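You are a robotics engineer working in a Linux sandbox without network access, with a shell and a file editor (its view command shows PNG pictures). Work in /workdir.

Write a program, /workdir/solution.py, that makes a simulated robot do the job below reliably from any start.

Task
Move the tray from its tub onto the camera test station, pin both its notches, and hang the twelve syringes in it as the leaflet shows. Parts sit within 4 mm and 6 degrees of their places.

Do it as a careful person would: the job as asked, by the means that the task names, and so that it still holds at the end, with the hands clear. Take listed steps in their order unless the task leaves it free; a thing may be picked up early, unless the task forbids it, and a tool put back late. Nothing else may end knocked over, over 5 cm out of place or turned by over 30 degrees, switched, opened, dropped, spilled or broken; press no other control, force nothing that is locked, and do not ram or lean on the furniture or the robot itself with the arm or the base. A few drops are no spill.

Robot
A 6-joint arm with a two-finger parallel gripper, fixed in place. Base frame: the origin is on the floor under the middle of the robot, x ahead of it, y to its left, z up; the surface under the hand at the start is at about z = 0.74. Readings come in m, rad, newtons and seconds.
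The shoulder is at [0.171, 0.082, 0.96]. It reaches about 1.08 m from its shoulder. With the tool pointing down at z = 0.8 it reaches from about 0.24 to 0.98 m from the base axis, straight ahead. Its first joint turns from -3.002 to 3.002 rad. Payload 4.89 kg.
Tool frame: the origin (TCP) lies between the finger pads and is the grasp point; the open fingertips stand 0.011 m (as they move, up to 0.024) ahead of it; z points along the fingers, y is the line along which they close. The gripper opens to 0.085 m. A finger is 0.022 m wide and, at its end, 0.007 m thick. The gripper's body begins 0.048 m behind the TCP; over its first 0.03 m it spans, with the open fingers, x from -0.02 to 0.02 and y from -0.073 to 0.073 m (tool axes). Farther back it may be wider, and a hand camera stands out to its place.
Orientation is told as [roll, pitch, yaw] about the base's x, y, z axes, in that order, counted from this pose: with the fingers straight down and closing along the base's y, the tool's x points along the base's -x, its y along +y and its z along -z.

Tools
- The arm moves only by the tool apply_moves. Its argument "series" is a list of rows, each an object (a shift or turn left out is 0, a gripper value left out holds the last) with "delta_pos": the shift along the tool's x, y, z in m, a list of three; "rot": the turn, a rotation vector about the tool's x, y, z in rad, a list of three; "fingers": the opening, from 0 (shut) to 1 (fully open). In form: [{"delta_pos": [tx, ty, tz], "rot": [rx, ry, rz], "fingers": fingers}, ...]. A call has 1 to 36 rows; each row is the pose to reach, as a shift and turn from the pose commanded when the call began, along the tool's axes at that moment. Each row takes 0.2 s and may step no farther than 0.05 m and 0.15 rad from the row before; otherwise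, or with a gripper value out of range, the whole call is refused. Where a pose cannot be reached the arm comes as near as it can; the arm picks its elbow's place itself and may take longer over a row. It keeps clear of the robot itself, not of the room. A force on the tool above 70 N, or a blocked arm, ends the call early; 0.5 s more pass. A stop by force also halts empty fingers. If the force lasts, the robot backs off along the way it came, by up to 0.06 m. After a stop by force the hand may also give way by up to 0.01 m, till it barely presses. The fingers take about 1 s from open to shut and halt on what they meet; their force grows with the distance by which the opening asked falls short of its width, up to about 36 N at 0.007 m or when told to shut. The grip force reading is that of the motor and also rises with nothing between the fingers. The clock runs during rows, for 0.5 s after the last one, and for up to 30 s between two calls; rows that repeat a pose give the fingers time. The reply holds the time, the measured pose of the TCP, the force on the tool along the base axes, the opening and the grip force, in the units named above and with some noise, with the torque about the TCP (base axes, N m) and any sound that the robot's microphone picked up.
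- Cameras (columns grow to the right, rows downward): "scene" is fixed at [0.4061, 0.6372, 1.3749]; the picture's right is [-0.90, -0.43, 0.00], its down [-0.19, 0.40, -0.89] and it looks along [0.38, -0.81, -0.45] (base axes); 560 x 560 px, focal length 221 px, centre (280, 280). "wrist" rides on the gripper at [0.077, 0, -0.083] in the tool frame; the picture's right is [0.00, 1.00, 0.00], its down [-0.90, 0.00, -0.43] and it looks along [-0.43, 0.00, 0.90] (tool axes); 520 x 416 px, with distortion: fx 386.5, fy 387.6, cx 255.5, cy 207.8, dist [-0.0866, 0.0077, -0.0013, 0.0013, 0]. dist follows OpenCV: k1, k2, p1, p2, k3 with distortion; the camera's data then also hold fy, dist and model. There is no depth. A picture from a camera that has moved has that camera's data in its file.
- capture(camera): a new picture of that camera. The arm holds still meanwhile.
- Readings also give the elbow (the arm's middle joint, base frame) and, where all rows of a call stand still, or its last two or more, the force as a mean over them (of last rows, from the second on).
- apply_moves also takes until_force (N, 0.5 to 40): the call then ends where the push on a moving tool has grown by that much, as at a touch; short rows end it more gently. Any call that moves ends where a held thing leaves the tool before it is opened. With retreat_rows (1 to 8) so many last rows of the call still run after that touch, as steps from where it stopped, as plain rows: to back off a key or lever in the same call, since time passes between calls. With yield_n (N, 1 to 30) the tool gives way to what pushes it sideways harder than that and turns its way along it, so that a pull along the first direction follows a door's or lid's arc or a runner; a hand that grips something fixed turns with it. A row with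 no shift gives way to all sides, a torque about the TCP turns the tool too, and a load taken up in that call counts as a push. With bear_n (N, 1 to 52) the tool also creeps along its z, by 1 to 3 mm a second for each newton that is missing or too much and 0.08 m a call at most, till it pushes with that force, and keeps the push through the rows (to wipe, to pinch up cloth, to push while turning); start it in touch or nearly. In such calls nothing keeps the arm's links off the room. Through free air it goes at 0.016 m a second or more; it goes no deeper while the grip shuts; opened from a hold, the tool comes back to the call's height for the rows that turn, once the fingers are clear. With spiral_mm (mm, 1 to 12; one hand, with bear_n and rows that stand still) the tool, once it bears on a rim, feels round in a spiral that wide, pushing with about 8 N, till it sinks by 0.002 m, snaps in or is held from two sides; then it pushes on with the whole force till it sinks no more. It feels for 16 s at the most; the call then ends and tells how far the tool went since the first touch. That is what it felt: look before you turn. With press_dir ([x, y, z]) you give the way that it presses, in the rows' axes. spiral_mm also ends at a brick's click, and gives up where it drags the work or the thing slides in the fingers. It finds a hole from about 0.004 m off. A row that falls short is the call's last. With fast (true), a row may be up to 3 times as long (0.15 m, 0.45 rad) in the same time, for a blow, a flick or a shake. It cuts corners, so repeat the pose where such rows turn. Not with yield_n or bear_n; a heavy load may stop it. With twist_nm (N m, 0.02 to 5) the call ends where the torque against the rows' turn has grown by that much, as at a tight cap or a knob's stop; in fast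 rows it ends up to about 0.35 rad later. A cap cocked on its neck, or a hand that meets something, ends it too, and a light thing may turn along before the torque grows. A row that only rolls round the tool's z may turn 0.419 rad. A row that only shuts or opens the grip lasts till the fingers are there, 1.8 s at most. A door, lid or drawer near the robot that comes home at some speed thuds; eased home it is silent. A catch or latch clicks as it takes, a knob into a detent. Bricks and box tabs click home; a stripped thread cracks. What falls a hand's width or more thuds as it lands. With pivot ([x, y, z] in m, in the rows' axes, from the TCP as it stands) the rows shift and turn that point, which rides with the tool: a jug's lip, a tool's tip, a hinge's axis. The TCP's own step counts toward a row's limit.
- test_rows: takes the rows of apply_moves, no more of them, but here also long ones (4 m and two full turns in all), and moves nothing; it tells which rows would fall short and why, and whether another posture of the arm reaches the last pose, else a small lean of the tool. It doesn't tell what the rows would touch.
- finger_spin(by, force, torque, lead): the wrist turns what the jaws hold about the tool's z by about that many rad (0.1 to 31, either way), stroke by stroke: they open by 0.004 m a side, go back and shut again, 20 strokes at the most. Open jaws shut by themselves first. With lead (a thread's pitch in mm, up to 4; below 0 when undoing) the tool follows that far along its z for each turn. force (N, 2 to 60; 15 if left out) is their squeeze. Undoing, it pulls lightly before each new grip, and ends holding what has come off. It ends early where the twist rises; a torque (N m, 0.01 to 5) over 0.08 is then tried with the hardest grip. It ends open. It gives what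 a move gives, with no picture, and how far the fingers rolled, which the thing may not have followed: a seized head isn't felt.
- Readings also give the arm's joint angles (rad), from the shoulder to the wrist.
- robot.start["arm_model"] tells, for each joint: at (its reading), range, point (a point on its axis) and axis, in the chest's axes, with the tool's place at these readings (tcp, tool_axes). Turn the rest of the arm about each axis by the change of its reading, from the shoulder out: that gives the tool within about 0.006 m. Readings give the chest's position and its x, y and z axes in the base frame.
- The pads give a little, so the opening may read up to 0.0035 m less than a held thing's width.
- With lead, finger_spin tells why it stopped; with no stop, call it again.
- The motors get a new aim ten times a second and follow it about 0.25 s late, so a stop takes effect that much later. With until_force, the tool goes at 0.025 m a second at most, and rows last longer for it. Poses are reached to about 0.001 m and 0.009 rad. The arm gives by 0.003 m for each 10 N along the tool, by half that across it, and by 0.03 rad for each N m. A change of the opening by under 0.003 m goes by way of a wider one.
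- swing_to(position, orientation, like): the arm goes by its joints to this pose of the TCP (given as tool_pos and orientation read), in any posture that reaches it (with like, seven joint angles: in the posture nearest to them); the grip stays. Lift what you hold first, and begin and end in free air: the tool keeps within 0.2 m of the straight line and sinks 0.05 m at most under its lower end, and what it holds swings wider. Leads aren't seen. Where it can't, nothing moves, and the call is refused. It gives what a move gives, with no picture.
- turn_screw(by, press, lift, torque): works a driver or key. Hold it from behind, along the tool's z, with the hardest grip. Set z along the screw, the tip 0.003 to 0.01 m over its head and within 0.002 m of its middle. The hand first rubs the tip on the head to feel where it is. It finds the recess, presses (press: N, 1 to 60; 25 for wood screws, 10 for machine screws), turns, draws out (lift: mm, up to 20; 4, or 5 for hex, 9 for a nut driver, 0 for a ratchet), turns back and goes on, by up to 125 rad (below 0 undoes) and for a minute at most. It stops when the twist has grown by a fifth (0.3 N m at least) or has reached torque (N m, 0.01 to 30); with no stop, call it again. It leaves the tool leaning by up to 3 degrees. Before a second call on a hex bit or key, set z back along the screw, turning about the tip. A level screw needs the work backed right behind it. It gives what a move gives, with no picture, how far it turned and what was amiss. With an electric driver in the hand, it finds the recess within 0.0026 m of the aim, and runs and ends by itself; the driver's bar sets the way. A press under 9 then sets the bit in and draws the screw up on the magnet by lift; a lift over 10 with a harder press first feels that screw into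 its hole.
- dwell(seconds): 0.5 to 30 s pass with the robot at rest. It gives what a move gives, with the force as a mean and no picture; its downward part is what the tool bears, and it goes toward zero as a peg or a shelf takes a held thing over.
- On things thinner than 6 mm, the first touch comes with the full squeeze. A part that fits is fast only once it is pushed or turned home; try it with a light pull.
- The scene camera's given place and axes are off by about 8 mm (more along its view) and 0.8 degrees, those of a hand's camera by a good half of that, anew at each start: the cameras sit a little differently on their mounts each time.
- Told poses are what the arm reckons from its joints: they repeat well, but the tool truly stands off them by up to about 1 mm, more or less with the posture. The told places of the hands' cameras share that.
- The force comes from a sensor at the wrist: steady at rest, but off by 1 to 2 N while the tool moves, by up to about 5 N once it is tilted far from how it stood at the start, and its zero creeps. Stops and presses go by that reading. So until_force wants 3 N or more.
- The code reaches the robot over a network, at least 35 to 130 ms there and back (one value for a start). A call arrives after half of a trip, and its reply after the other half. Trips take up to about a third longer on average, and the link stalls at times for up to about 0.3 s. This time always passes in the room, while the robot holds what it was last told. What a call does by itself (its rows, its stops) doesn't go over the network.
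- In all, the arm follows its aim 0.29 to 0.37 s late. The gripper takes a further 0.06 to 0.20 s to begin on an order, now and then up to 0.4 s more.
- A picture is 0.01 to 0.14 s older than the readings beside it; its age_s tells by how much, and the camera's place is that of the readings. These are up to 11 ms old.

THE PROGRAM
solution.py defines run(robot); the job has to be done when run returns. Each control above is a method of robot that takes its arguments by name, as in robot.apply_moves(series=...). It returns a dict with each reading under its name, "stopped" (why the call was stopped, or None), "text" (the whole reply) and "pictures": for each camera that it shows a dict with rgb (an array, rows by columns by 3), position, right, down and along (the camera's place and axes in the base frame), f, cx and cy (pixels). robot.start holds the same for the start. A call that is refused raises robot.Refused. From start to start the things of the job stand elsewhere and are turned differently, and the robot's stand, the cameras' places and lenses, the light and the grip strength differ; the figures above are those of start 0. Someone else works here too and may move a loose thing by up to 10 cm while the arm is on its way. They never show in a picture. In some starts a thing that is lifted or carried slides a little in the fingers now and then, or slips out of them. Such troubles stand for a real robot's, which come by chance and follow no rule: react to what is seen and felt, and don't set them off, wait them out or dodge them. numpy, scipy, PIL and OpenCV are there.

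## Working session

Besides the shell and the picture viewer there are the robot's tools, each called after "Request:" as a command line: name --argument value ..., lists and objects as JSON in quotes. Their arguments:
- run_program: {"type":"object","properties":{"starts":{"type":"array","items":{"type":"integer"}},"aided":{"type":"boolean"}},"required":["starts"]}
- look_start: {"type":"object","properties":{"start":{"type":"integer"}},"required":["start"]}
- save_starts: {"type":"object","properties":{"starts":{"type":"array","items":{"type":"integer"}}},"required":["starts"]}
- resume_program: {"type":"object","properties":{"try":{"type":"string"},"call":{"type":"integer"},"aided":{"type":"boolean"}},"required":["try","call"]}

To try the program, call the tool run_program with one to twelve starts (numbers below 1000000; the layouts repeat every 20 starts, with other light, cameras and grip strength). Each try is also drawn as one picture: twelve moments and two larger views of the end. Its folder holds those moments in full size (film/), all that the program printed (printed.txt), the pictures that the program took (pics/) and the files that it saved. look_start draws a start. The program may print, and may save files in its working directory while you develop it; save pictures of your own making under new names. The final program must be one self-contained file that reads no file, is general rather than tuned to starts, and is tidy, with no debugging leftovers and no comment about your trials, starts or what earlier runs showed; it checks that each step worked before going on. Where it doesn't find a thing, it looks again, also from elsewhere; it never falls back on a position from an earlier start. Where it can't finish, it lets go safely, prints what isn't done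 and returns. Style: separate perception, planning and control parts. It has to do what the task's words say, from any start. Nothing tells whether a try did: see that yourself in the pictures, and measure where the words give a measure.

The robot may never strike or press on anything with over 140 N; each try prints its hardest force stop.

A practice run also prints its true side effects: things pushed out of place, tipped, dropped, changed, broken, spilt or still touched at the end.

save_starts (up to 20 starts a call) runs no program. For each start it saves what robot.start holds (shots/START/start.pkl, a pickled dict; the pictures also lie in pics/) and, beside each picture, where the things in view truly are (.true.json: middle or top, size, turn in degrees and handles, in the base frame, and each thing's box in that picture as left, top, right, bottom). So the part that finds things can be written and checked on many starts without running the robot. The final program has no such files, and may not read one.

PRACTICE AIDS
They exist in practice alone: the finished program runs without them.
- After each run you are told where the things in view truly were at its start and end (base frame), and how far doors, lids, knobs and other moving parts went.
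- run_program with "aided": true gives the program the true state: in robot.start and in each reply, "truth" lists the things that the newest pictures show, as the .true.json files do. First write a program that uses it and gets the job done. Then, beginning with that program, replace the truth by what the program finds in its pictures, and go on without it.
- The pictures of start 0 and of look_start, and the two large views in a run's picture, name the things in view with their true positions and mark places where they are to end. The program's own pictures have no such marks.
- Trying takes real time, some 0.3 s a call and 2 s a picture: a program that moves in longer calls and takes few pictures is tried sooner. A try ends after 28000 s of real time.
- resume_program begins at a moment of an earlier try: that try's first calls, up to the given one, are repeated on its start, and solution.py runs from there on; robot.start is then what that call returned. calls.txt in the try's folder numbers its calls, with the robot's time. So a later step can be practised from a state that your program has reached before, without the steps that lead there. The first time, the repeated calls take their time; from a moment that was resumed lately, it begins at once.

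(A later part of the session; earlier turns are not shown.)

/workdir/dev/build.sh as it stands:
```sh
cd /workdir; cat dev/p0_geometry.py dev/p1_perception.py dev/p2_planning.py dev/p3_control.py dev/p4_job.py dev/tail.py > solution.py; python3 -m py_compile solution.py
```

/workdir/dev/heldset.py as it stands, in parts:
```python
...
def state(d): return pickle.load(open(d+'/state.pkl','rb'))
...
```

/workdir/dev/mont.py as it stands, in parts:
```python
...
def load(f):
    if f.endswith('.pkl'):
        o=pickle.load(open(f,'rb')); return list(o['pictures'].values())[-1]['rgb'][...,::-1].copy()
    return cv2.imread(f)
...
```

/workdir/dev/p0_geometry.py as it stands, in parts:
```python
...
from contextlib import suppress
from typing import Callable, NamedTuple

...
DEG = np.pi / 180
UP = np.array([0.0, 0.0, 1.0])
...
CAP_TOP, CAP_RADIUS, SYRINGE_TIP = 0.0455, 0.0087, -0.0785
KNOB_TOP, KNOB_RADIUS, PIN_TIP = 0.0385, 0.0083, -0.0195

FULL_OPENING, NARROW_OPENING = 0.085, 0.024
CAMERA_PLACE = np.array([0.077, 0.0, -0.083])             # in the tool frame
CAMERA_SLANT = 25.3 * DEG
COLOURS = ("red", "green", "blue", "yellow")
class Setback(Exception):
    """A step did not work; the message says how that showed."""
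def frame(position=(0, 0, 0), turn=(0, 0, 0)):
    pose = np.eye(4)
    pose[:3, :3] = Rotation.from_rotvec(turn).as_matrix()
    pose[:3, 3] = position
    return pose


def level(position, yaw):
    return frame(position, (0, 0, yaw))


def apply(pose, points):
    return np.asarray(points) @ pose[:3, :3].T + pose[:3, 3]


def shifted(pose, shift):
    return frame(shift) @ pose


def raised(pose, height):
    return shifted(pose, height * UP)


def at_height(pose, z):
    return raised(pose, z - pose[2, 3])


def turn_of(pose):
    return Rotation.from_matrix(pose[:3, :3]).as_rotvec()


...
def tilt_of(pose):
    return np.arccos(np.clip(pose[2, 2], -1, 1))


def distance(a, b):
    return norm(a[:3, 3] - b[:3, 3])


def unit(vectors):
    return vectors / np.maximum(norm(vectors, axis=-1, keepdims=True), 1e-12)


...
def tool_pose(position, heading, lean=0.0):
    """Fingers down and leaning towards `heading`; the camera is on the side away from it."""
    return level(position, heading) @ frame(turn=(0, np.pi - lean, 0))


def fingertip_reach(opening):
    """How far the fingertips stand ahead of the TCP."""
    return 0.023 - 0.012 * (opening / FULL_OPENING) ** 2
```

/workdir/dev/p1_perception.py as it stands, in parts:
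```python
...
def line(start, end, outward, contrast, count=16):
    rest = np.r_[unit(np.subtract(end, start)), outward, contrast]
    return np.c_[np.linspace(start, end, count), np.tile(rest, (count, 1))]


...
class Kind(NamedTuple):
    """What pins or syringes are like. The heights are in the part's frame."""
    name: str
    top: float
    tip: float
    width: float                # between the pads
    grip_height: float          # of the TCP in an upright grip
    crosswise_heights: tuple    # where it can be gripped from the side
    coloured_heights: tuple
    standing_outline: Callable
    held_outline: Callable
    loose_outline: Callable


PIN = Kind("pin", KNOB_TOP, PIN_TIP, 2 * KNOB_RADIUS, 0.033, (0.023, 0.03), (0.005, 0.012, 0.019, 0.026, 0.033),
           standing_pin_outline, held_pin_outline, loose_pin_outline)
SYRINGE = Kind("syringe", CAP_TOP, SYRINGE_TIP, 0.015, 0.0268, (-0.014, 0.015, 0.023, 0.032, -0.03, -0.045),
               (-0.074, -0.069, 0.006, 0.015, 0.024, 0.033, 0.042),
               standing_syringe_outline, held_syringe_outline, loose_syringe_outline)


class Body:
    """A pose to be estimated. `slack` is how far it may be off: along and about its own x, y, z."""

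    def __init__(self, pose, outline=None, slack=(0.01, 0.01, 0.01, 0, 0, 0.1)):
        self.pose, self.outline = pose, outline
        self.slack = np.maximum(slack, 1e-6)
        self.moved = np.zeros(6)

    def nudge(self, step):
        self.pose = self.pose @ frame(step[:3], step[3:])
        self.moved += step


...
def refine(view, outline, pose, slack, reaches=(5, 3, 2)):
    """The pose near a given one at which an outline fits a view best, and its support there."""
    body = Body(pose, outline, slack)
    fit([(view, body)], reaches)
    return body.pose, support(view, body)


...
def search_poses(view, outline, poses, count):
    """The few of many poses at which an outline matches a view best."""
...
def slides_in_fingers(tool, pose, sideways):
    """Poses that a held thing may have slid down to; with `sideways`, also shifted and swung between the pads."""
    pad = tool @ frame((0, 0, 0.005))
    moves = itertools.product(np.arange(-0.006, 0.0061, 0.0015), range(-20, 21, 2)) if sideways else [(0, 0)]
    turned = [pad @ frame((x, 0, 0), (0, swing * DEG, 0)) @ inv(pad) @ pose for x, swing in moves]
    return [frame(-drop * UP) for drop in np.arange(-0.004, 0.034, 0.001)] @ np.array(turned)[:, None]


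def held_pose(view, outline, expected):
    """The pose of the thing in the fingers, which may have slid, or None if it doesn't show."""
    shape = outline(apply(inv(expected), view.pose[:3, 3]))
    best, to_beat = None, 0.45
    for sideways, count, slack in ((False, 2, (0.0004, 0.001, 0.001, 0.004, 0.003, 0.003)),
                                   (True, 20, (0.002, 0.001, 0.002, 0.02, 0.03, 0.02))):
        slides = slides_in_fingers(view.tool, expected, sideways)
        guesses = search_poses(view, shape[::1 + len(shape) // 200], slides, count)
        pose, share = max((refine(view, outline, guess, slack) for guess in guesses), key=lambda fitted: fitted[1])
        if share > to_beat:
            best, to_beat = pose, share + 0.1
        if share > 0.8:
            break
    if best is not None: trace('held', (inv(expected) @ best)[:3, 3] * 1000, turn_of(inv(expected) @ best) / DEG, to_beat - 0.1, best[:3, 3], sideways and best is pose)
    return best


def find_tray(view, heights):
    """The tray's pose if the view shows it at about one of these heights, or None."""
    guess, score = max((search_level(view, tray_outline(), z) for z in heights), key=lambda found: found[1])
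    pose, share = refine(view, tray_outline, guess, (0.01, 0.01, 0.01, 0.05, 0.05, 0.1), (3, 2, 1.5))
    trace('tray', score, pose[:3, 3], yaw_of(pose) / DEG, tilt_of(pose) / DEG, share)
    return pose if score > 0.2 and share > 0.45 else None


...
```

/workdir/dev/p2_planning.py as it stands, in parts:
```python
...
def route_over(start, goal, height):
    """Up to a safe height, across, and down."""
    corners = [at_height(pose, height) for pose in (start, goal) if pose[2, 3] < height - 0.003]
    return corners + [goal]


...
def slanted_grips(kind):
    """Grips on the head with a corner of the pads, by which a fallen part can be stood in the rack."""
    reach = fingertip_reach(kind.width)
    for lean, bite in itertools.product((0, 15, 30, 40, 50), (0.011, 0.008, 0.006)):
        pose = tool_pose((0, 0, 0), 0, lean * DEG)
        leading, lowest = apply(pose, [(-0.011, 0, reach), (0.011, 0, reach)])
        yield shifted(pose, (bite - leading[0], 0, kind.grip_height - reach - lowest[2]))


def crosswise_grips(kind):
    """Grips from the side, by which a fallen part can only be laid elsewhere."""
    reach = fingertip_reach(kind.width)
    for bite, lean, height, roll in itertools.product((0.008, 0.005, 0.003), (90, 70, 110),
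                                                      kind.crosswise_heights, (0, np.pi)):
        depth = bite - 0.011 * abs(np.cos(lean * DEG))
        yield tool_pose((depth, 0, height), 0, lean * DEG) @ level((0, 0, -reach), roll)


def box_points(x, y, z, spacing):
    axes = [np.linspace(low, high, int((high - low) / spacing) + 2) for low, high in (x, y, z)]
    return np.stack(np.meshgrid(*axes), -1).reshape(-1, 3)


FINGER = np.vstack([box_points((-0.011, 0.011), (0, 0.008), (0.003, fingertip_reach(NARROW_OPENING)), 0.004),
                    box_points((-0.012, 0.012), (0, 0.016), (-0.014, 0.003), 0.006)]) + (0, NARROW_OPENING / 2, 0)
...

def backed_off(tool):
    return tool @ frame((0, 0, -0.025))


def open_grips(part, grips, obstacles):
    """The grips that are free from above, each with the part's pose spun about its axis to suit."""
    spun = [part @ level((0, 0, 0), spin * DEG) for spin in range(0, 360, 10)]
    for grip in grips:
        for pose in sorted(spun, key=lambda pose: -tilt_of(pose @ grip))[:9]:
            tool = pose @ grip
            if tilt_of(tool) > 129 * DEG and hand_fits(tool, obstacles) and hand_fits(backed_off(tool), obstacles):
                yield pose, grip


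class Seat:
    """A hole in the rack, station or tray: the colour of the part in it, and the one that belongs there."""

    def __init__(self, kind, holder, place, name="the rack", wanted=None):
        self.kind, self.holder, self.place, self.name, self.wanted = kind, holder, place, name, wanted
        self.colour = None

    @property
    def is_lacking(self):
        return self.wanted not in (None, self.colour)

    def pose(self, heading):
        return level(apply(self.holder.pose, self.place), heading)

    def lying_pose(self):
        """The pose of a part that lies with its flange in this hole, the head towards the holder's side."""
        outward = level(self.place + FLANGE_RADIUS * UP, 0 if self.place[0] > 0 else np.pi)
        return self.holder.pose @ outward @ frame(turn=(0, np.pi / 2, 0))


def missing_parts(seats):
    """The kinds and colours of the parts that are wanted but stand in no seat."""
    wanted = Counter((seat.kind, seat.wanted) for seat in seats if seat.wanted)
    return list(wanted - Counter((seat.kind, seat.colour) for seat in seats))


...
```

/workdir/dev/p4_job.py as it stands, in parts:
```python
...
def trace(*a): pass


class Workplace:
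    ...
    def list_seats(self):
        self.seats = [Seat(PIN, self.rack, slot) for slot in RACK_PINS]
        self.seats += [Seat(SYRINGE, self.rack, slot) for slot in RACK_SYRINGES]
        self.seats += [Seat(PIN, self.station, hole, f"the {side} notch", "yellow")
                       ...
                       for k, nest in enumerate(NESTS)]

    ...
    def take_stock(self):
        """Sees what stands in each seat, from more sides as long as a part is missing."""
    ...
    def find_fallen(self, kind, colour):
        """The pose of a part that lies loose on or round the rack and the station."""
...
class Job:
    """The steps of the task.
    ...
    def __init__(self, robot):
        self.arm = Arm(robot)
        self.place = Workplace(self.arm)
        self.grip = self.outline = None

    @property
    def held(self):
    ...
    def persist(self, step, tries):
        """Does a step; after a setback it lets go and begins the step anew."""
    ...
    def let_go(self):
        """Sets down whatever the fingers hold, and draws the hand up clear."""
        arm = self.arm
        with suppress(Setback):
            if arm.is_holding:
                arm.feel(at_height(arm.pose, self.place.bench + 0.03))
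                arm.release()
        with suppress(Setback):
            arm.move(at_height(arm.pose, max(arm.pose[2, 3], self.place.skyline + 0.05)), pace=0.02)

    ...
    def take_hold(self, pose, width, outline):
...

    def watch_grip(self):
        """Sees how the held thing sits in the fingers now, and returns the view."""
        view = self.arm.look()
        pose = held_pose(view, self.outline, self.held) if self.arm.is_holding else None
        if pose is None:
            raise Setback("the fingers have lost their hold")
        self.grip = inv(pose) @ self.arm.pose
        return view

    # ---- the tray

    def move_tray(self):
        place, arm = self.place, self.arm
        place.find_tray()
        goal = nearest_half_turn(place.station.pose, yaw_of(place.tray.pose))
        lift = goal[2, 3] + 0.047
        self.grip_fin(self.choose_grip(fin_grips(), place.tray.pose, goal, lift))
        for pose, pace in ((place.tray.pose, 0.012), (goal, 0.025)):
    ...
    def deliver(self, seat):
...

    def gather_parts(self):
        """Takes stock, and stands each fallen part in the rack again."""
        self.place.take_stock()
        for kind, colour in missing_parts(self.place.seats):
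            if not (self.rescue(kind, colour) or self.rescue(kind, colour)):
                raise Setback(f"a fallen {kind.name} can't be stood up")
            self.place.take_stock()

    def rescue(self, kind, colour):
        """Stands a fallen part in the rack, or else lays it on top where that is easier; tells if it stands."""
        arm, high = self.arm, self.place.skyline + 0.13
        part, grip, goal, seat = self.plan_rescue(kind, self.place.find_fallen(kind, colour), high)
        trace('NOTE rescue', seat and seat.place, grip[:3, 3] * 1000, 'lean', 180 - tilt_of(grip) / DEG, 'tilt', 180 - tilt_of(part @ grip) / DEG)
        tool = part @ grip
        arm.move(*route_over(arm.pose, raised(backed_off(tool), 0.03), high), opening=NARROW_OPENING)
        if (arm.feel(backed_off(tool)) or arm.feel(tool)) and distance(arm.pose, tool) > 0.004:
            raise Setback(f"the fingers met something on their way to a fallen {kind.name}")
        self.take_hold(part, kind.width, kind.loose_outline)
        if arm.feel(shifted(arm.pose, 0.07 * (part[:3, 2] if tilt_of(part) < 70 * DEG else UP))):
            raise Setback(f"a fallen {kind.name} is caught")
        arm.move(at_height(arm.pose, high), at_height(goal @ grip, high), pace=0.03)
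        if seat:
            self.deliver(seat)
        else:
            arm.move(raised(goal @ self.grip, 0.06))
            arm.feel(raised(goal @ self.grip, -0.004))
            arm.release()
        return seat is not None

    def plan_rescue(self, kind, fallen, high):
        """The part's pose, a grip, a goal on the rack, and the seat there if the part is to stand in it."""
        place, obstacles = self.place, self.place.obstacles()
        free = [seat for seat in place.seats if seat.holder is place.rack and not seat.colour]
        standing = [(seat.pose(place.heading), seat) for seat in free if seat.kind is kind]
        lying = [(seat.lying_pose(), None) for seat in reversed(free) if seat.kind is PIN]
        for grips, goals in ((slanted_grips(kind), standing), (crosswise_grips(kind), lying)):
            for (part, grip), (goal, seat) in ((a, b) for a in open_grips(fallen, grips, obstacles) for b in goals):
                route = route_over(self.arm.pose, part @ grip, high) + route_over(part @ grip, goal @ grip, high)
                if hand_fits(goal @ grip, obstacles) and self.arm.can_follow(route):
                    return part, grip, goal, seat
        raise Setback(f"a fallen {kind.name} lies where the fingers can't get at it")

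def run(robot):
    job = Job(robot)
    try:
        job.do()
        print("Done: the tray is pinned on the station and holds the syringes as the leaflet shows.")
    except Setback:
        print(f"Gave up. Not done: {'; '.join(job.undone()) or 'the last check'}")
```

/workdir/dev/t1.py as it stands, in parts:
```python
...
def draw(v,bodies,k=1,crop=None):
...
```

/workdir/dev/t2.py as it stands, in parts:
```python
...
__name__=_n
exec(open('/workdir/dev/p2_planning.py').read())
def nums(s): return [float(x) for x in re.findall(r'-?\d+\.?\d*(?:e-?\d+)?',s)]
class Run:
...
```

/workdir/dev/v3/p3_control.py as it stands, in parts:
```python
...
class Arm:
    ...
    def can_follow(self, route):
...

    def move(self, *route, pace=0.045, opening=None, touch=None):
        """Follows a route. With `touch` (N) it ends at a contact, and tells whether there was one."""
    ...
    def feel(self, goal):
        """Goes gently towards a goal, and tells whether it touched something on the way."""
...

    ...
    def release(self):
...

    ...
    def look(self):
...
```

View /workdir/tmp/m.png

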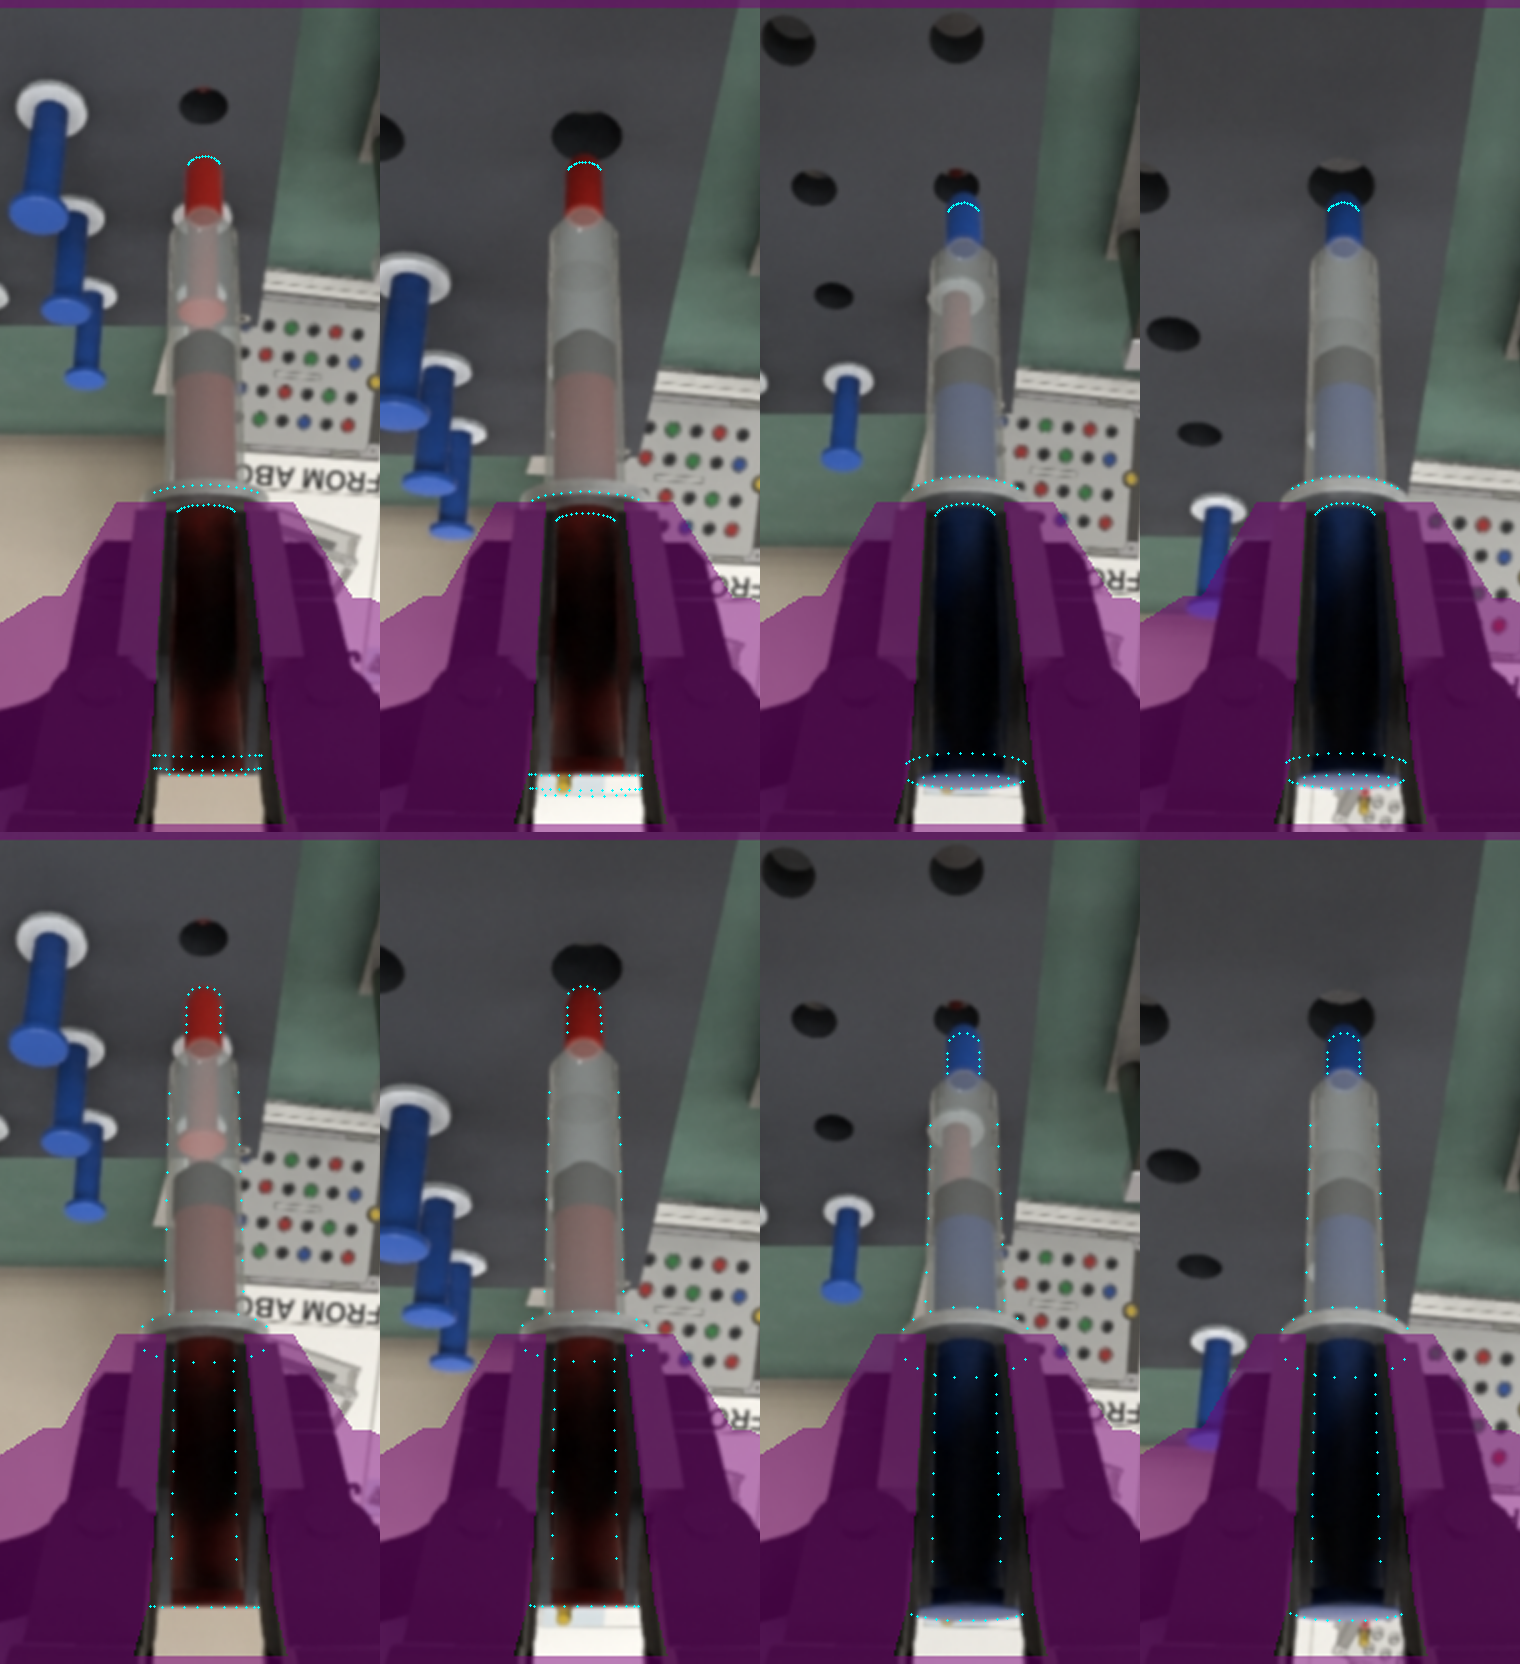

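```bash
cd /workdir; python3 - <<'EOF'
def edit(p,*pairs):
    s=open(p).read()
    for a,b in pairs:
        if isinstance(a,tuple): a=s[s.index(a[0]):s.index(a[1])]
        assert s.count(a)==1,a
        s=s.replace(a,b)
    open(p,'w').write(s)
edit('dev/p0_geometry.py',("FULL_OPENING, NARROW_OPENING = 0.085, 0.024\n","FULL_OPENING, FINGER_PLAY = 0.085, 0.008\n"),
 ("from typing import","from functools import lru_cache, partial\nfrom typing import"))
edit('dev/p1_perception.py',
 ("    crosswise_heights: tuple    # where it can be gripped from the side\n","    side_grips: tuple           # height, width, and the hand's roll from closing across the part\n"),
 (('PIN = Kind(','class Body:'),'''PIN = Kind("pin", KNOB_TOP, PIN_TIP, 2 * KNOB_RADIUS, 0.033,
           ((0.023, 2 * KNOB_RADIUS, 0), (0.03, 2 * KNOB_RADIUS, 0), (0.0095, KNOB_TOP - PIN_TIP, 90 * DEG)),
           (0.005, 0.012, 0.019, 0.026, 0.033),
           standing_pin_outline, held_pin_outline, loose_pin_outline)
SYRINGE = Kind("syringe", CAP_TOP, SYRINGE_TIP, 0.015, 0.0268,
               tuple((height, 0.015, 0) for height in (-0.014, 0.015, 0.023, 0.032, -0.03, -0.045)),
               (-0.074, -0.069, 0.006, 0.015, 0.024, 0.033, 0.042),
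               standing_syringe_outline, held_syringe_outline, loose_syringe_outline)


'''),
 (('def held_pose(','def find_tray('),'''def held_pose(view, outline, expected):
    """The pose of the thing in the fingers, which may have slid; the expected one where no other shows."""
    shape = outline(apply(inv(expected), view.pose[:3, 3]))
    best, to_beat = expected, 0.45
    for sideways, count, slack in ((False, 2, (0.0004, 0.001, 0.001, 0.004, 0.003, 0.003)),
                                   (True, 20, (0.002, 0.001, 0.002, 0.02, 0.03, 0.02))):
        slides = slides_in_fingers(view.tool, expected, sideways)
        guesses = search_poses(view, shape[::1 + len(shape) // 200], slides, count)
        pose, share = max((refine(view, outline, guess, slack) for guess in guesses), key=itemgetter(1))
        if share > to_beat:
            best = pose
        trace('held', (inv(expected) @ pose)[:3, 3] * 1000, turn_of(inv(expected) @ pose) / DEG, share, pose[:3, 3], sideways, best is pose)
        if share > 0.8:
            break
        to_beat = max(share + 0.1, 0.65)
    return best


'''),
 ("key=lambda found: found[1])","key=itemgetter(1))"))
edit('dev/p0_geometry.py',("from typing import","from operator import itemgetter\nfrom typing import"))
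edit('dev/p2_planning.py',
 ("        yield shifted(pose, (bite - leading[0], 0, kind.grip_height - reach - lowest[2]))\n","        yield shifted(pose, (bite - leading[0], 0, kind.grip_height - reach - lowest[2])), kind.width\n"),
 (('def crosswise_grips','def box_points'),'''def sideways_grips(kind):
    """Grips from the side, by which a fallen part can only be laid elsewhere."""
    for bite, lean, (height, width, roll), flip in itertools.product(
            (0.008, 0.005, 0.003), (0, 20, -20, 40, -40), kind.side_grips, (0, np.pi)):
        depth = bite - 0.011 * abs(np.sin(lean * DEG))
        tip = tool_pose((depth, 0, height), 0, np.pi / 2) @ level((0, 0, 0), roll + flip)
        yield tip @ frame(turn=(0, lean * DEG, 0)) @ frame(-fingertip_reach(width) * UP), width


'''),
 (('FINGER = np.vstack','def backed_off'),'''@lru_cache
def hand_points(opening):
    """Points that fill the hand, in the tool frame."""
    finger = np.vstack([box_points((-0.011, 0.011), (0, 0.008), (0.003, fingertip_reach(opening)), 0.004),
                        box_points((-0.012, 0.012), (0, 0.016), (-0.014, 0.003), 0.006)]) + (0, opening / 2, 0)
    links = 0.044 + opening / 3
    return np.vstack([finger, finger * (1, -1, 1),
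                      box_points((-0.02, 0.02), (-links, links), (-0.048, -0.02), 0.012),
                      box_points((-0.02, 0.02), (-0.066, 0.066), (-0.078, -0.048), 0.012),     # body
                      box_points((-0.045, 0.045), (-0.045, 0.045), (-0.23, -0.078), 0.018),
                      box_points((0.04, 0.105), (-0.025, 0.025), (-0.12, -0.065), 0.014),      # camera
                      box_points((-0.16, 0.16), (-0.16, 0.16), (-0.35, -0.23), 0.05)])         # wrist


def hand_fits(tool, width, obstacles):
    """Whether the hand, open for a width, keeps off upright blocks: the poses and half sizes of their tops."""
    hand = apply(tool, hand_points(width + FINGER_PLAY))
    for top, half in obstacles:
        points, corner = apply(inv(top), hand[hand[:, 2] < top[2, 3] + 0.005]), min(*half, 0.01)
        beside = norm(np.maximum(np.abs(points[:, :2]) - half + corner, 0), axis=1) - corner
        if (np.maximum(beside, points[:, 2]) < 0.0012).any():
            return False
    return True


'''),
 (('def open_grips','class Seat'),'''def open_grips(part, grips, obstacles):
    """The grips that are free from above, each with the part's pose spun about its axis to suit."""
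    spun = [part @ level((0, 0, 0), spin * DEG) for spin in range(0, 360, 10)]
    for grip, width in grips:
        for pose in sorted(spun, key=lambda pose: -tilt_of(pose @ grip))[:9]:
            approach = pose @ grip, backed_off(pose @ grip)
            if tilt_of(pose @ grip) > 129 * DEG and all(hand_fits(tool, width, obstacles) for tool in approach):
                yield pose, grip, width


'''))
edit('dev/p4_job.py',
 ("        self.grip = self.outline = None\n","        self.grip = self.outline = None\n        self.rescues = Counter()\n"),
 (('        view = self.arm.look()\n        pose = held_pose','    # ---- the tray'),'''        if not self.arm.is_holding:
            raise Setback("the fingers have lost their hold")
        view = self.arm.look()
        self.grip = inv(held_pose(view, self.outline, self.held)) @ self.arm.pose
        return view

'''),
 ('''        with suppress(Setback):
            self.persist(self.gather_parts, 3)
''','''        self.gather_parts()
'''),
 (('    def gather_parts','def run('),'''    def gather_parts(self):
        """Takes stock, and stands each fallen part in the rack again, as far as that can be done."""
        self.place.take_stock()
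        while fallen := [part for part in missing_parts(self.place.seats) if self.rescues[part] < 6]:
            self.rescues[fallen[0]] += 1
            with suppress(Setback):
                self.persist(partial(self.rescue, *fallen[0]), 1)
            self.place.take_stock()

    def rescue(self, kind, colour):
        """Stands a fallen part in the rack, or else lays it on top, where it is easier to get at."""
        arm, high = self.arm, self.place.skyline + 0.13
        part, grip, width, goal, seat = self.plan_rescue(kind, self.place.find_fallen(kind, colour), high)
        trace('NOTE rescue', seat and seat.place, grip[:3, 3] * 1000, width, 'lean', 180 - tilt_of(grip) / DEG, 'tilt', 180 - tilt_of(part @ grip) / DEG)
        tool = part @ grip
        arm.move(*route_over(arm.pose, raised(backed_off(tool), 0.03), high), opening=width + FINGER_PLAY)
        if (arm.feel(backed_off(tool)) or arm.feel(tool)) and distance(arm.pose, tool) > 0.004:
            raise Setback(f"the fingers met something on their way to a fallen {kind.name}")
        self.take_hold(part, width, kind.held_outline if tilt_of(grip) > 153 * DEG else kind.loose_outline)
        if arm.feel(shifted(arm.pose, 0.07 * (part[:3, 2] if tilt_of(part) < 70 * DEG else UP))):
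            raise Setback(f"a fallen {kind.name} is caught")
        arm.move(at_height(arm.pose, high), at_height(goal @ grip, high), pace=0.03)
        if seat:
            self.deliver(seat)
        else:
            arm.move(raised(goal @ self.grip, 0.06))
            arm.feel(raised(goal @ self.grip, -0.004))
            arm.release()

    def plan_rescue(self, kind, fallen, high):
        """The part's pose, a grip and its width, a goal on the rack, and the seat there if it is to stand."""
        place, obstacles = self.place, self.place.obstacles()
        free = [seat for seat in place.seats if seat.holder is place.rack and not seat.colour]
        standing = [(seat.pose(place.heading), seat) for seat in free if seat.kind is kind]
        lying = [(seat.lying_pose(), None) for seat in reversed(free) if seat.kind is PIN]
        for grips, goals in ((slanted_grips(kind), standing), (sideways_grips(kind), lying)):
            for part, grip, width in open_grips(fallen, grips, obstacles):
                for goal, seat in goals:
                    start, end = part @ grip, goal @ grip
                    route = route_over(self.arm.pose, start, high) + route_over(start, end, high)
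                    if hand_fits(end, width, obstacles) and self.arm.can_follow(route):
                        return part, grip, width, goal, seat
        raise Setback(f"a fallen {kind.name} lies where the fingers can't get at it")


'''))
EOF
cat > dev/tplan.py <<'EOF'
import pickle,time,sys
__name__='x'
exec(''.join(open('/workdir/dev/%s.py'%n).read() for n in ('p0_geometry','p1_perception','p2_planning','p3_control','p4_job')))
np.set_printoptions(precision=3,suppress=True,linewidth=200)
class R: pass
def job_for(s,stock,run='015'):
    r=R(); r.start=pickle.load(open('/workdir/shots/%d/start.pkl'%s,'rb')); j=Job(r); p=j.place
    st=pickle.load(open('/workdir/runs/%s_start%d/state.pkl'%(run,s),'rb'))
    p.rack,p.station,p.tray=(Body(st[k]) for k in ('rack','station','tray')); p.bench=st['bench']; p.pattern=st['pattern']; p.list_seats()
    for seat,c in zip(p.seats,stock): seat.colour={k[0]:k for k in COLOURS}.get(c)
    return j
def pose_of(mid,axis,kind=SYRINGE):
    axis=unit(np.array(axis)); rv=np.cross(UP,axis); P=frame(mid,unit(rv)*np.arccos(axis[2])); return P@frame(-(kind.top+kind.tip)/2*UP)
def stocks(s):
    L=open('/workdir/runs/015_start%d/log.txt'%s).read().split('\n'); return [next(l for l in L[i:] if l.startswith('stock')).split()[1] for i,l in enumerate(L) if l.startswith('NOTE')]
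C=[(0,1,[ 0.8157,-0.1464,0.8513],[0.3974,0.9163,0.0497]),(3,0,[0.8743,-0.2208,0.7503],[-0.9561,-0.2822,0.0786]),(3,1,[0.4335,-0.2875,0.8434],[-0.7056,-0.7059,0.0622]),(3,2,[0.6174,-0.2572,0.7505],[0.8981,-0.4344,0.069]),(7,0,[0.8723,-0.1146,0.8419],[0.7,0.7112,0.0648]),(7,1,[0.6798,-0.262,0.8407],[-0.8852,-0.4186,0.2029]),(7,2,[0.7154,-0.2783,0.8453],[-0.9356,0.2106,0.2833]),(16,1,[0.646,-0.2157,0.8409],[-0.0875,0.9914,0.0971])]
def show(j,kind,P):
    t=time.time()
    try:
        part,grip,width,goal,seat=j.plan_rescue(kind,P,j.place.skyline+0.13); print('   ',seat and seat.place, grip[:3,3]*1000,width,'lean %.0f tilt %.0f'%(180-tilt_of(grip)/DEG,180-tilt_of(part@grip)/DEG),round(time.time()-t,1)); return goal if seat is None else None
    except Setback as e: print('   ',e,round(time.time()-t,1))
if len(sys.argv)>1:
  for s,k,mid,ax in C:
    st=stocks(s)[k]; print(s,k,st); j=job_for(s,st); g=show(j,SYRINGE,pose_of(mid,ax))
    if g is not None: show(j,SYRINGE,g)
for s,st,mid,ax in ((4,'.yrrrrbbbbgggg',[0.6317,-0.0846,0.8421],[0.6643,0.7305,-0.1581]),(11,'..rrrrbbbbggggy',[0.6969,-0.311,0.842],[0.3401,0.9244,-0.1728]),(16,'.yrrrrbbbbgggg',[0.6048,0.0939,0.7507],[0.811,-0.5626,-0.1606]),(13,'.yrrrrbbbbgggg',[0.5274,-0.3435,0.8437],[0.7156,-0.6827,-0.1474])):
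    j=job_for(s,st,'016'); print('pin',s,apply(inv(j.place.station.pose),mid)); g=show(j,PIN,pose_of(mid,ax,PIN))
    if g is not None: show(j,PIN,raised(g,-0.0015)@frame(turn=(0,4*DEG,0)))
EOF
python3 dev/tplan.py all
```

```text
0 1 ...rrr.bbb..ggyyr.b.g...................
    None [-20.024  -0.    -21.739] 0.015 lean 110 tilt 24 0.3
    [-0.05  -0.055  0.   ] [-14.97    0.     28.577] 0.015 lean 40 tilt 50 0.0
3 0 ...rrrbbbbggggyy........................
    a fallen syringe lies where the fingers can't get at it 0.3
3 1 ....rr.bbb.gggyyr.b.....................
    [-0.05  -0.055  0.   ] [-11.97    0.     28.577] 0.015 lean 40 tilt 47 0.0
3 2 .....r..bb...gyyr.b.g..g.r..............
    a fallen syringe lies where the fingers can't get at it 0.2
7 0 ...rrr.bbbggggyyr.......................
    None [-17.024   0.     39.739] 0.015 lean 70 tilt 22 0.2
    [-0.05  -0.055  0.   ] [-14.97    0.     28.577] 0.015 lean 40 tilt 50 0.0
7 1 ....rr.......gyyr.b.g..g.r.bb...........
    [-0.05  -0.055  0.   ] [-9.839  0.    29.269] 0.015 lean 30 tilt 48 0.0
7 2 .....r........yyr.b.g..g.r.bb.g.........
    [-0.05  -0.055  0.   ] [-9.839  0.    29.269] 0.015 lean 30 tilt 47 0.5
16 1 ....rr..bb..ggyyr.b.g..g.r..............
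    None [-17.626   0.    -45.   ] 0.015 lean 90 tilt 7 0.3
    [-0.05  -0.055  0.   ] [-14.97    0.     28.577] 0.015 lean 40 tilt 50 0.0
pin 4 [-0.011 -0.044  0.017]
    a fallen pin lies where the fingers can't get at it 0.5
pin 11 [0.101 0.014 0.018]
    None [-12.41   11.193   9.5  ] 0.057999999999999996 lean 90 tilt 14 0.2
    [-0.03 -0.11  0.  ] [-18.339   0.     33.374] 0.0166 lean 50 tilt 44 0.0
pin 16 [-0.218  0.004 -0.074]
    None [-12.41   11.193   9.5  ] 0.057999999999999996 lean 90 tilt 10 0.1
    [-0.03 -0.11  0.  ] [-18.339   0.     33.374] 0.0166 lean 50 tilt 44 0.0
pin 13 [ 0.245 -0.082  0.019]
    a fallen pin lies where the fingers can't get at it 0.2
```

```bash
cd /workdir; python3 - <<'EOF'
import json,glob
for f in glob.glob('shots/0/**/*.true.json',recursive=True)[:1]:
    d=json.load(open(f)); d=d if isinstance(d,list) else d.get('things',d)
    for t in d:
        if 'syringe' not in t['name']: print({k:v for k,v in t.items() if k!='box'})
EOF
ls shots/0 shots/0/*
```

```text
{'name': 'wide-bore test tray', 'centre': [1.042, 0.114, 0.826], 'size': [0.24, 0.212, 0.04], 'yaw': -151.0, 'tilt': 0, 'foot_top_z': [0.806, 0.846]}
{'name': 'locating pin', 'centre': [0.548, -0.216, 0.841], 'size': [0.023, 0.023, 0.058], 'yaw': 45.0, 'tilt': 0, 'foot_top_z': [0.812, 0.87]}
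{'name': 'locating pin', 'centre': [0.506, -0.258, 0.841], 'size': [0.023, 0.023, 0.058], 'yaw': 45.0, 'tilt': 0, 'foot_top_z': [0.812, 0.87]}
shots/0/start.pkl

shots/0:
pics
start.pkl

shots/0/pics:
000_scene.json
000_scene.png
000_scene.true.json
000_wrist.json
000_wrist.png
000_wrist.true.json
```

View /workdir/start0/pics/000_scene.png

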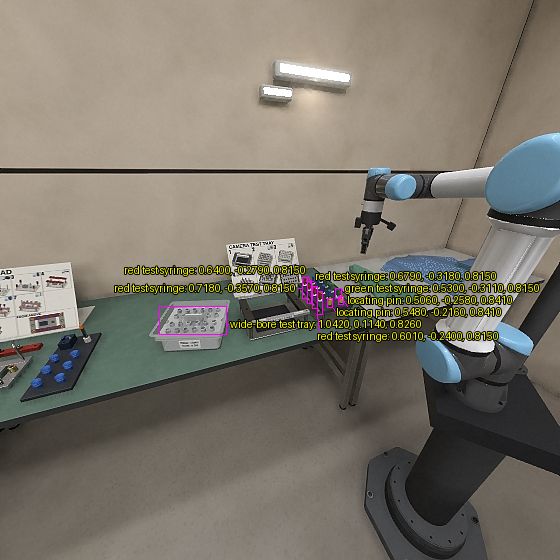

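```bash
cd /workdir; cat > /tmp/c.py <<'EOF'
__name__='x'; exec(open('/workdir/dev/t2.py').read())
def trace(*a): print('   ',*a)
r=Run('/workdir/runs/016_start16')
ns=[n for n in r.after if any(l.startswith('tray') for l in r.after[n])][:2]; print(ns,[r.after[n] for n in ns])
ns=[ns[0]]+[n for n in r.after if any(l.startswith('station') for l in r.after[n])][:1]
v=r.view(ns[0]); T=find_tray(v,[0.805]); L=[]
def box(_): 
    return np.vstack([line((-a,s*b,z),(a,s*b,z),(0,s,0),0,60) for s in (1,-1) for a,b,z in ((0.145,0.13,0.02),)]+[line((s*a,-b,z),(s*a,b,z),(s,0,0),0,60) for s in (1,-1) for a,b,z in ((0.145,0.13,0.02),)])
for n in ns: L.append(draw(r.view(n),[Body(T,box)],2))
cv2.imwrite('/workdir/tmp/m.png',np.hstack(L))
EOF
python3 /tmp/c.py
```

```text
[19, 41] [['tray 0.612 [0.6525 0.2091 0.8056] 79.162 0.186 0.947'], ['tray 0.697 [ 0.5991 -0.1236  0.8243] 89.939 0.139 0.999', 'seated [-0.5016 -0.6701  0.173  -0.502  -0.7417 -0.2618] 0.12 [-0.0017 -0.004   0.0172 -0.0023 -0.0013 -0.0008]']]
    tray 0.6069738 [0.6525 0.209  0.8056] 79.10059465975976 0.2015840930106025 0.9479166666666666
```

View /workdir/tmp/m.png

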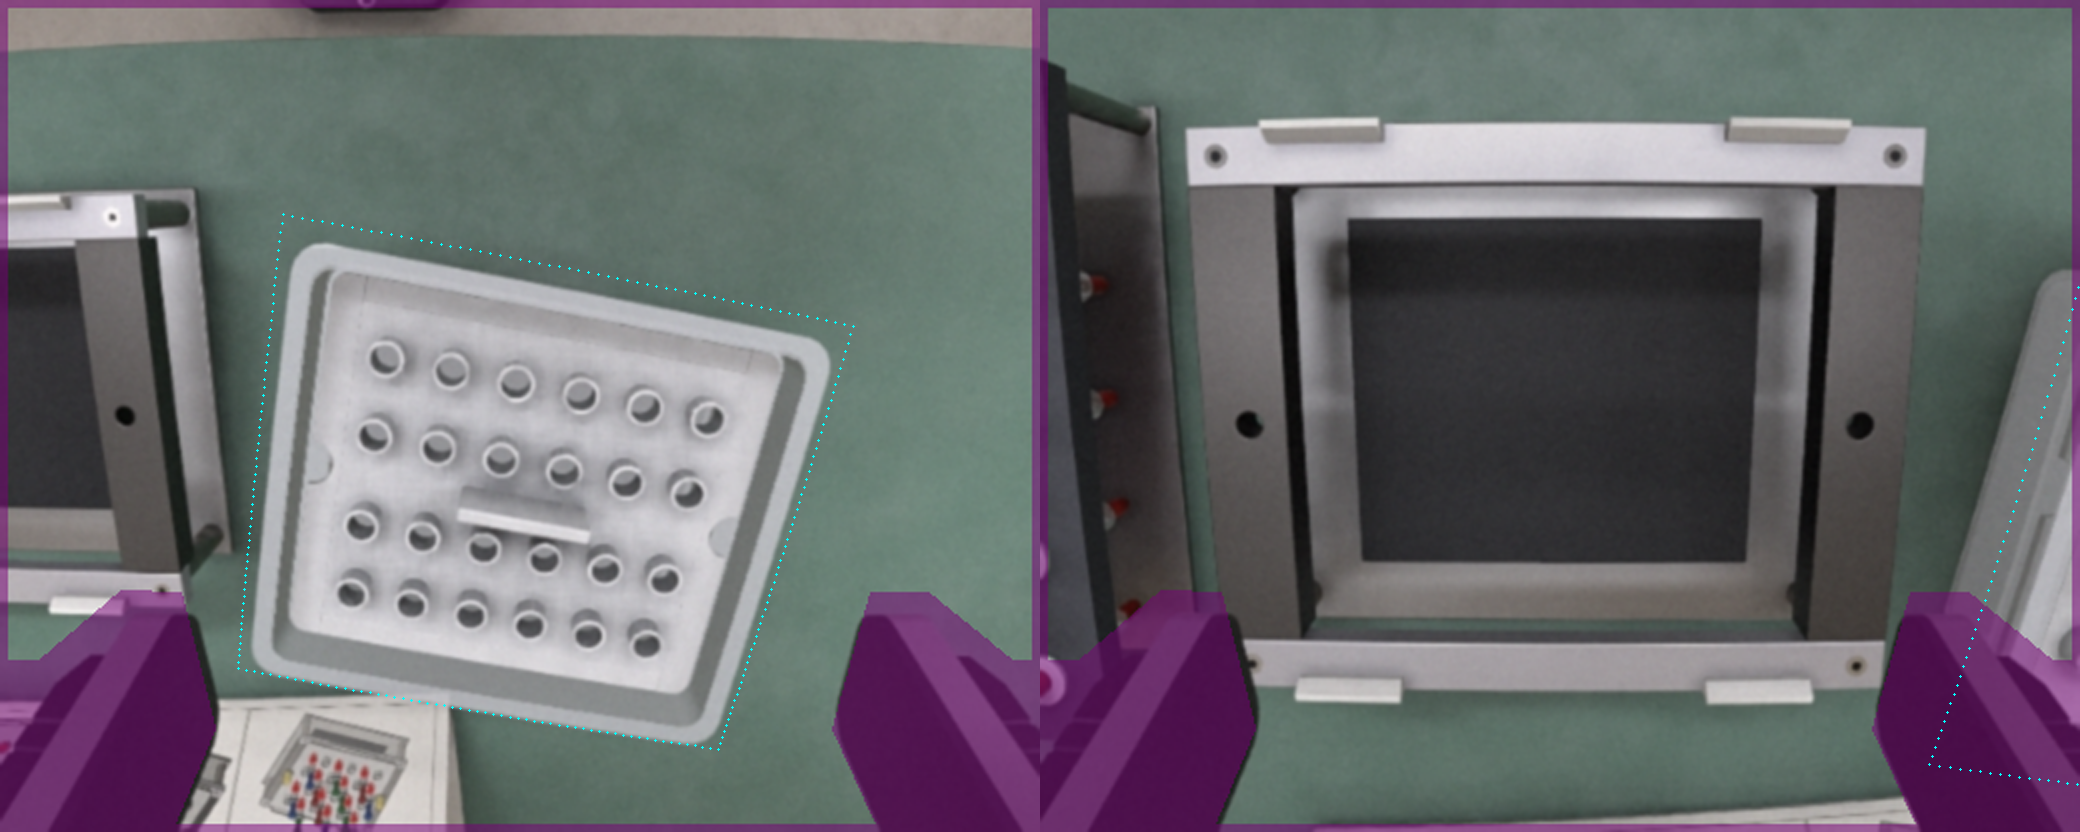

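```bash
cd /workdir; grep -E "wide-bore|MOVED" runs/016_start16/log.txt | head; ls runs/016_start16; grep -h -E "^confirm" runs/01[3-6]*/log.txt | awk '{print}' | sort | tail -3; grep -c "tray isn't where" runs/01[3-6]*/log.txt | grep -v ":0"
```

```text
      TRUTH wide-bore test tray [0.652 0.209 0.826] -101.0 0 
      TRUTH wide-bore test tray [0.653 0.209 0.892] -101.0 0 
      TRUTH wide-bore test tray [ 0.599 -0.124  0.885] -90.0 0 
      TRUTH wide-bore test tray [ 0.6   -0.125  0.863] -90.0 0 
      TRUTH wide-bore test tray [ 0.599 -0.124  0.845] -90.0 0 
      TRUTH MOVED test tray tub ([0.653, 0.218, 0.788], -102.0, 0)
      TRUTH MOVED test tray tub ([0.655, 0.207, 0.788], -103.0, 0)
calls.txt
film
film.png
log.txt
pics
printed.txt
solution.py
state.pkl
confirm [0.2647 0.2604 0.1155] 0.968
confirm [0.3202 0.757  0.388 ] 0.981
confirm [0.9582 0.5253 0.2979] 0.975
```

```bash
cd /workdir; grep -n -E "tub" runs/016_start16/log.txt | head; grep -h "MOVED" runs/01[56]*/log.txt | grep -v tub | head; for d in runs/016* runs/015*; do echo $d; grep -E "tub" $d/log.txt | head -4; done
```

```text
2:      TRUTH  test tray tub ([0.652, 0.209, 0.788], -101.0, 0)
110:      TRUTH MOVED test tray tub ([0.653, 0.218, 0.788], -102.0, 0)
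782:      TRUTH MOVED test tray tub ([0.655, 0.207, 0.788], -103.0, 0)
      TRUTH MOVED suction cup ([1.301, 0.46, 0.766], 45.0, 0)
runs/016_start1
      TRUTH  test tray tub ([0.946, 0.162, 0.788], -105.0, 0)
runs/016_start11
      TRUTH  test tray tub ([1.036, -0.08, 0.788], -140.0, 0)
runs/016_start13
      TRUTH  test tray tub ([1.021, 0.01, 0.788], -144.0, 0)
runs/016_start16
      TRUTH  test tray tub ([0.652, 0.209, 0.788], -101.0, 0)
      TRUTH MOVED test tray tub ([0.653, 0.218, 0.788], -102.0, 0)
      TRUTH MOVED test tray tub ([0.655, 0.207, 0.788], -103.0, 0)
runs/016_start4
      TRUTH  test tray tub ([0.925, 0.099, 0.788], -132.0, 0)
runs/016_start8
      TRUTH  test tray tub ([0.909, 0.071, 0.788], -123.0, 0)
runs/015_start0
      TRUTH  test tray tub ([1.042, 0.114, 0.788], -151.0, 0)
runs/015_start16
      TRUTH  test tray tub ([0.652, 0.209, 0.788], -101.0, 0)
runs/015_start3
      TRUTH  test tray tub ([0.974, 0.125, 0.788], -150.0, 0)
runs/015_start7
      TRUTH  test tray tub ([1.053, 0.119, 0.788], -145.0, 0)
```

```bash
cd /workdir; sed -n '96,111p;745,783p' runs/016_start16/log.txt | cut -c1-170
```

```text
   #61 apply_moves t 129.2 [ 0.5706 -0.4279  1.0823] [-0.002  0.091  0.869] F [0.5, 0.6, -0.1] w 0.085 0.1 
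   #62 capture
      TRUTH locating pin [0.604 0.094 0.751] 52.0 96 {'size': [0.023, 0.023, 0.058], 'foot_top_z': [0.733, 0.77]}
   #63 apply_moves t 132.5 [ 0.5714 -0.1569  1.0748] [-0.002  0.092  0.867] F [-0.3, -0.3, 0.6] w 0.085 0.0 
   #64 capture
      TRUTH locating pin [0.604 0.094 0.751] 52.0 96 {'size': [0.023, 0.023, 0.058], 'foot_top_z': [0.733, 0.77]}
local [ 0.1138  0.0815 -0.0758] 0.983
stock .yrrrrbbbbgggg..........................
   #65 apply_moves t 139.9 [ 0.5722 -0.3603  1.082 ] [ 0.     0.092 -0.869] F [-0.5, 0.4, 0.3] w 0.085 0.1 
   #66 capture
      TRUTH locating pin [0.604 0.094 0.751] 52.0 96 {'size': [0.023, 0.023, 0.058], 'foot_top_z': [0.733, 0.77]}
   #67 apply_moves t 143.2 [ 0.5729 -0.0902  1.0747] [ 0.     0.092 -0.878] F [0.3, -0.1, -0.1] w 0.085 0.0 
   #68 capture
      TRUTH locating pin [0.604 0.094 0.751] 52.0 96 {'size': [0.023, 0.023, 0.058], 'foot_top_z': [0.733, 0.77]}
      TRUTH MOVED test tray tub ([0.653, 0.218, 0.788], -102.0, 0)
local [ 0.2107  0.0659 -0.2251] 0.986
      TRUTH locating pin [ 0.514 -0.365  0.843] 29.0 96 {'size': [0.023, 0.023, 0.058], 'foot_top_z': [0.828, 0.859]}
   #378 apply_moves t 763.6 [ 0.5003 -0.3241  1.0433] [ 0.004  0.057 -1.042] F [-0.2, 1.3, -0.6] w 0.085 0.1 
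   #379 capture
      TRUTH locating pin [0.604 0.094 0.751] 52.0 96 {'size': [0.023, 0.023, 0.058], 'foot_top_z': [0.733, 0.77]}
      TRUTH locating pin [ 0.514 -0.365  0.843] 29.0 96 {'size': [0.023, 0.023, 0.058], 'foot_top_z': [0.828, 0.859]}
fallen 0.511 [ 0.5194 -0.365   0.8532] [ 0.7428  0.0206 -0.6692] [0.51 0.5  0.48 0.47 0.45 0.44 0.42 0.39]
   #380 apply_moves t 769.7 [ 0.5998 -0.0744  1.0787] [ 0.     0.307 -0.009] F [0.0, 0.0, 0.3] w 0.085 0.0 
   #381 capture
      TRUTH locating pin [0.604 0.094 0.751] 52.0 96 {'size': [0.023, 0.023, 0.058], 'foot_top_z': [0.733, 0.77]}
   #382 apply_moves t 771.8 [0.6254 0.0573 1.0487] [0.002 0.387 0.002] F [-0.8, -0.4, 0.5] w 0.085 0.0 
   #383 capture
      TRUTH locating pin [0.604 0.094 0.751] 52.0 96 {'size': [0.023, 0.023, 0.058], 'foot_top_z': [0.733, 0.77]}
   #384 apply_moves t 776.8 [0.5784 0.0126 1.0429] [0.002 0.059 1.045] F [-0.7, 1.1, 0.2] w 0.085 0.1 
   #385 capture
      TRUTH locating pin [0.604 0.094 0.751] 52.0 96 {'size': [0.023, 0.023, 0.058], 'foot_top_z': [0.733, 0.77]}
   #386 apply_moves t 781.5 [0.5296 0.0573 1.0361] [-0.002 -0.05   0.002] F [0.4, 0.5, -0.4] w 0.085 0.1 
   #387 capture
      TRUTH locating pin [0.604 0.094 0.751] 52.0 96 {'size': [0.023, 0.023, 0.058], 'foot_top_z': [0.733, 0.77]}
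   #388 apply_moves t 786.2 [0.5781 0.1022 1.0434] [ 0.003  0.059 -1.051] F [0.2, -0.1, 0.2] w 0.085 0.0 
   #389 capture
      TRUTH locating pin [0.604 0.094 0.751] 52.0 96 {'size': [0.023, 0.023, 0.058], 'foot_top_z': [0.733, 0.77]}
fallen 0.608 [0.6183 0.0876 0.7407] [-0.4353 -0.0396  0.8994] [0.61 0.58 0.57 0.56 0.56 0.53 0.41 0.38]
NOTE rescue [-0.03 -0.11  0.  ] [-8.4596  0.     35.0789] lean 15.0 tilt 11.07
   #390 apply_moves t 795.8 [0.6093 0.0884 1.0192] [ 0.04   0.185 -2.958] F [0.6, 1.0, 0.0] w 0.024 0.1 
   #391 apply_moves t 798.4 [0.609  0.0882 0.8221] [ 0.04   0.185 -2.958] F [0.7, 0.1, 1.4] w 0.024 0.2 
   #392 apply_moves t 800.5 [0.6096 0.0885 0.7981] [ 0.04   0.183 -2.958] F [0.4, 1.1, -0.2] w 0.024 0.0 stopped in row 7: the force on the tool changed by as much as was
SETBACK the fingers met something on their way to a fallen pin
   #393 apply_moves t 803.6 [0.6087 0.0886 0.9401] [ 0.04   0.187 -2.958] F [0.7, 0.9, -0.6] w 0.024 0.0 
   #394 apply_moves t 810.8 [ 0.6173 -0.2515  1.0425] [-0.07   0.325 -0.902] F [-0.5, 0.8, 0.0] w 0.085 0.0 
   #395 apply_moves t 815.3 [ 0.621  -0.3944  1.0856] [-0.002  0.381 -0.007] F [-0.3, 0.2, 0.1] w 0.085 0.0 
   #396 capture
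      TRUTH locating pin [0.602 0.092 0.751] 53.0 96 {'size': [0.023, 0.023, 0.058], 'foot_top_z': [0.732, 0.77]}
      TRUTH locating pin [ 0.514 -0.365  0.843] 29.0 96 {'size': [0.023, 0.023, 0.058], 'foot_top_z': [0.828, 0.859]}
   #397 apply_moves t 818.6 [ 0.6208 -0.1234  1.0785] [ 0.     0.395 -0.002] F [-0.5, -0.1, 0.8] w 0.085 0.0 
   #398 capture
      TRUTH locating pin [0.602 0.092 0.751] 53.0 96 {'size': [0.023, 0.023, 0.058], 'foot_top_z': [0.732, 0.77]}
      TRUTH locating pin [ 0.514 -0.365  0.843] 29.0 96 {'size': [0.023, 0.023, 0.058], 'foot_top_z': [0.828, 0.859]}
      TRUTH MOVED test tray tub ([0.655, 0.207, 0.788], -103.0, 0)
local [ 0.3507  0.0179 -0.2775] 0.999
```

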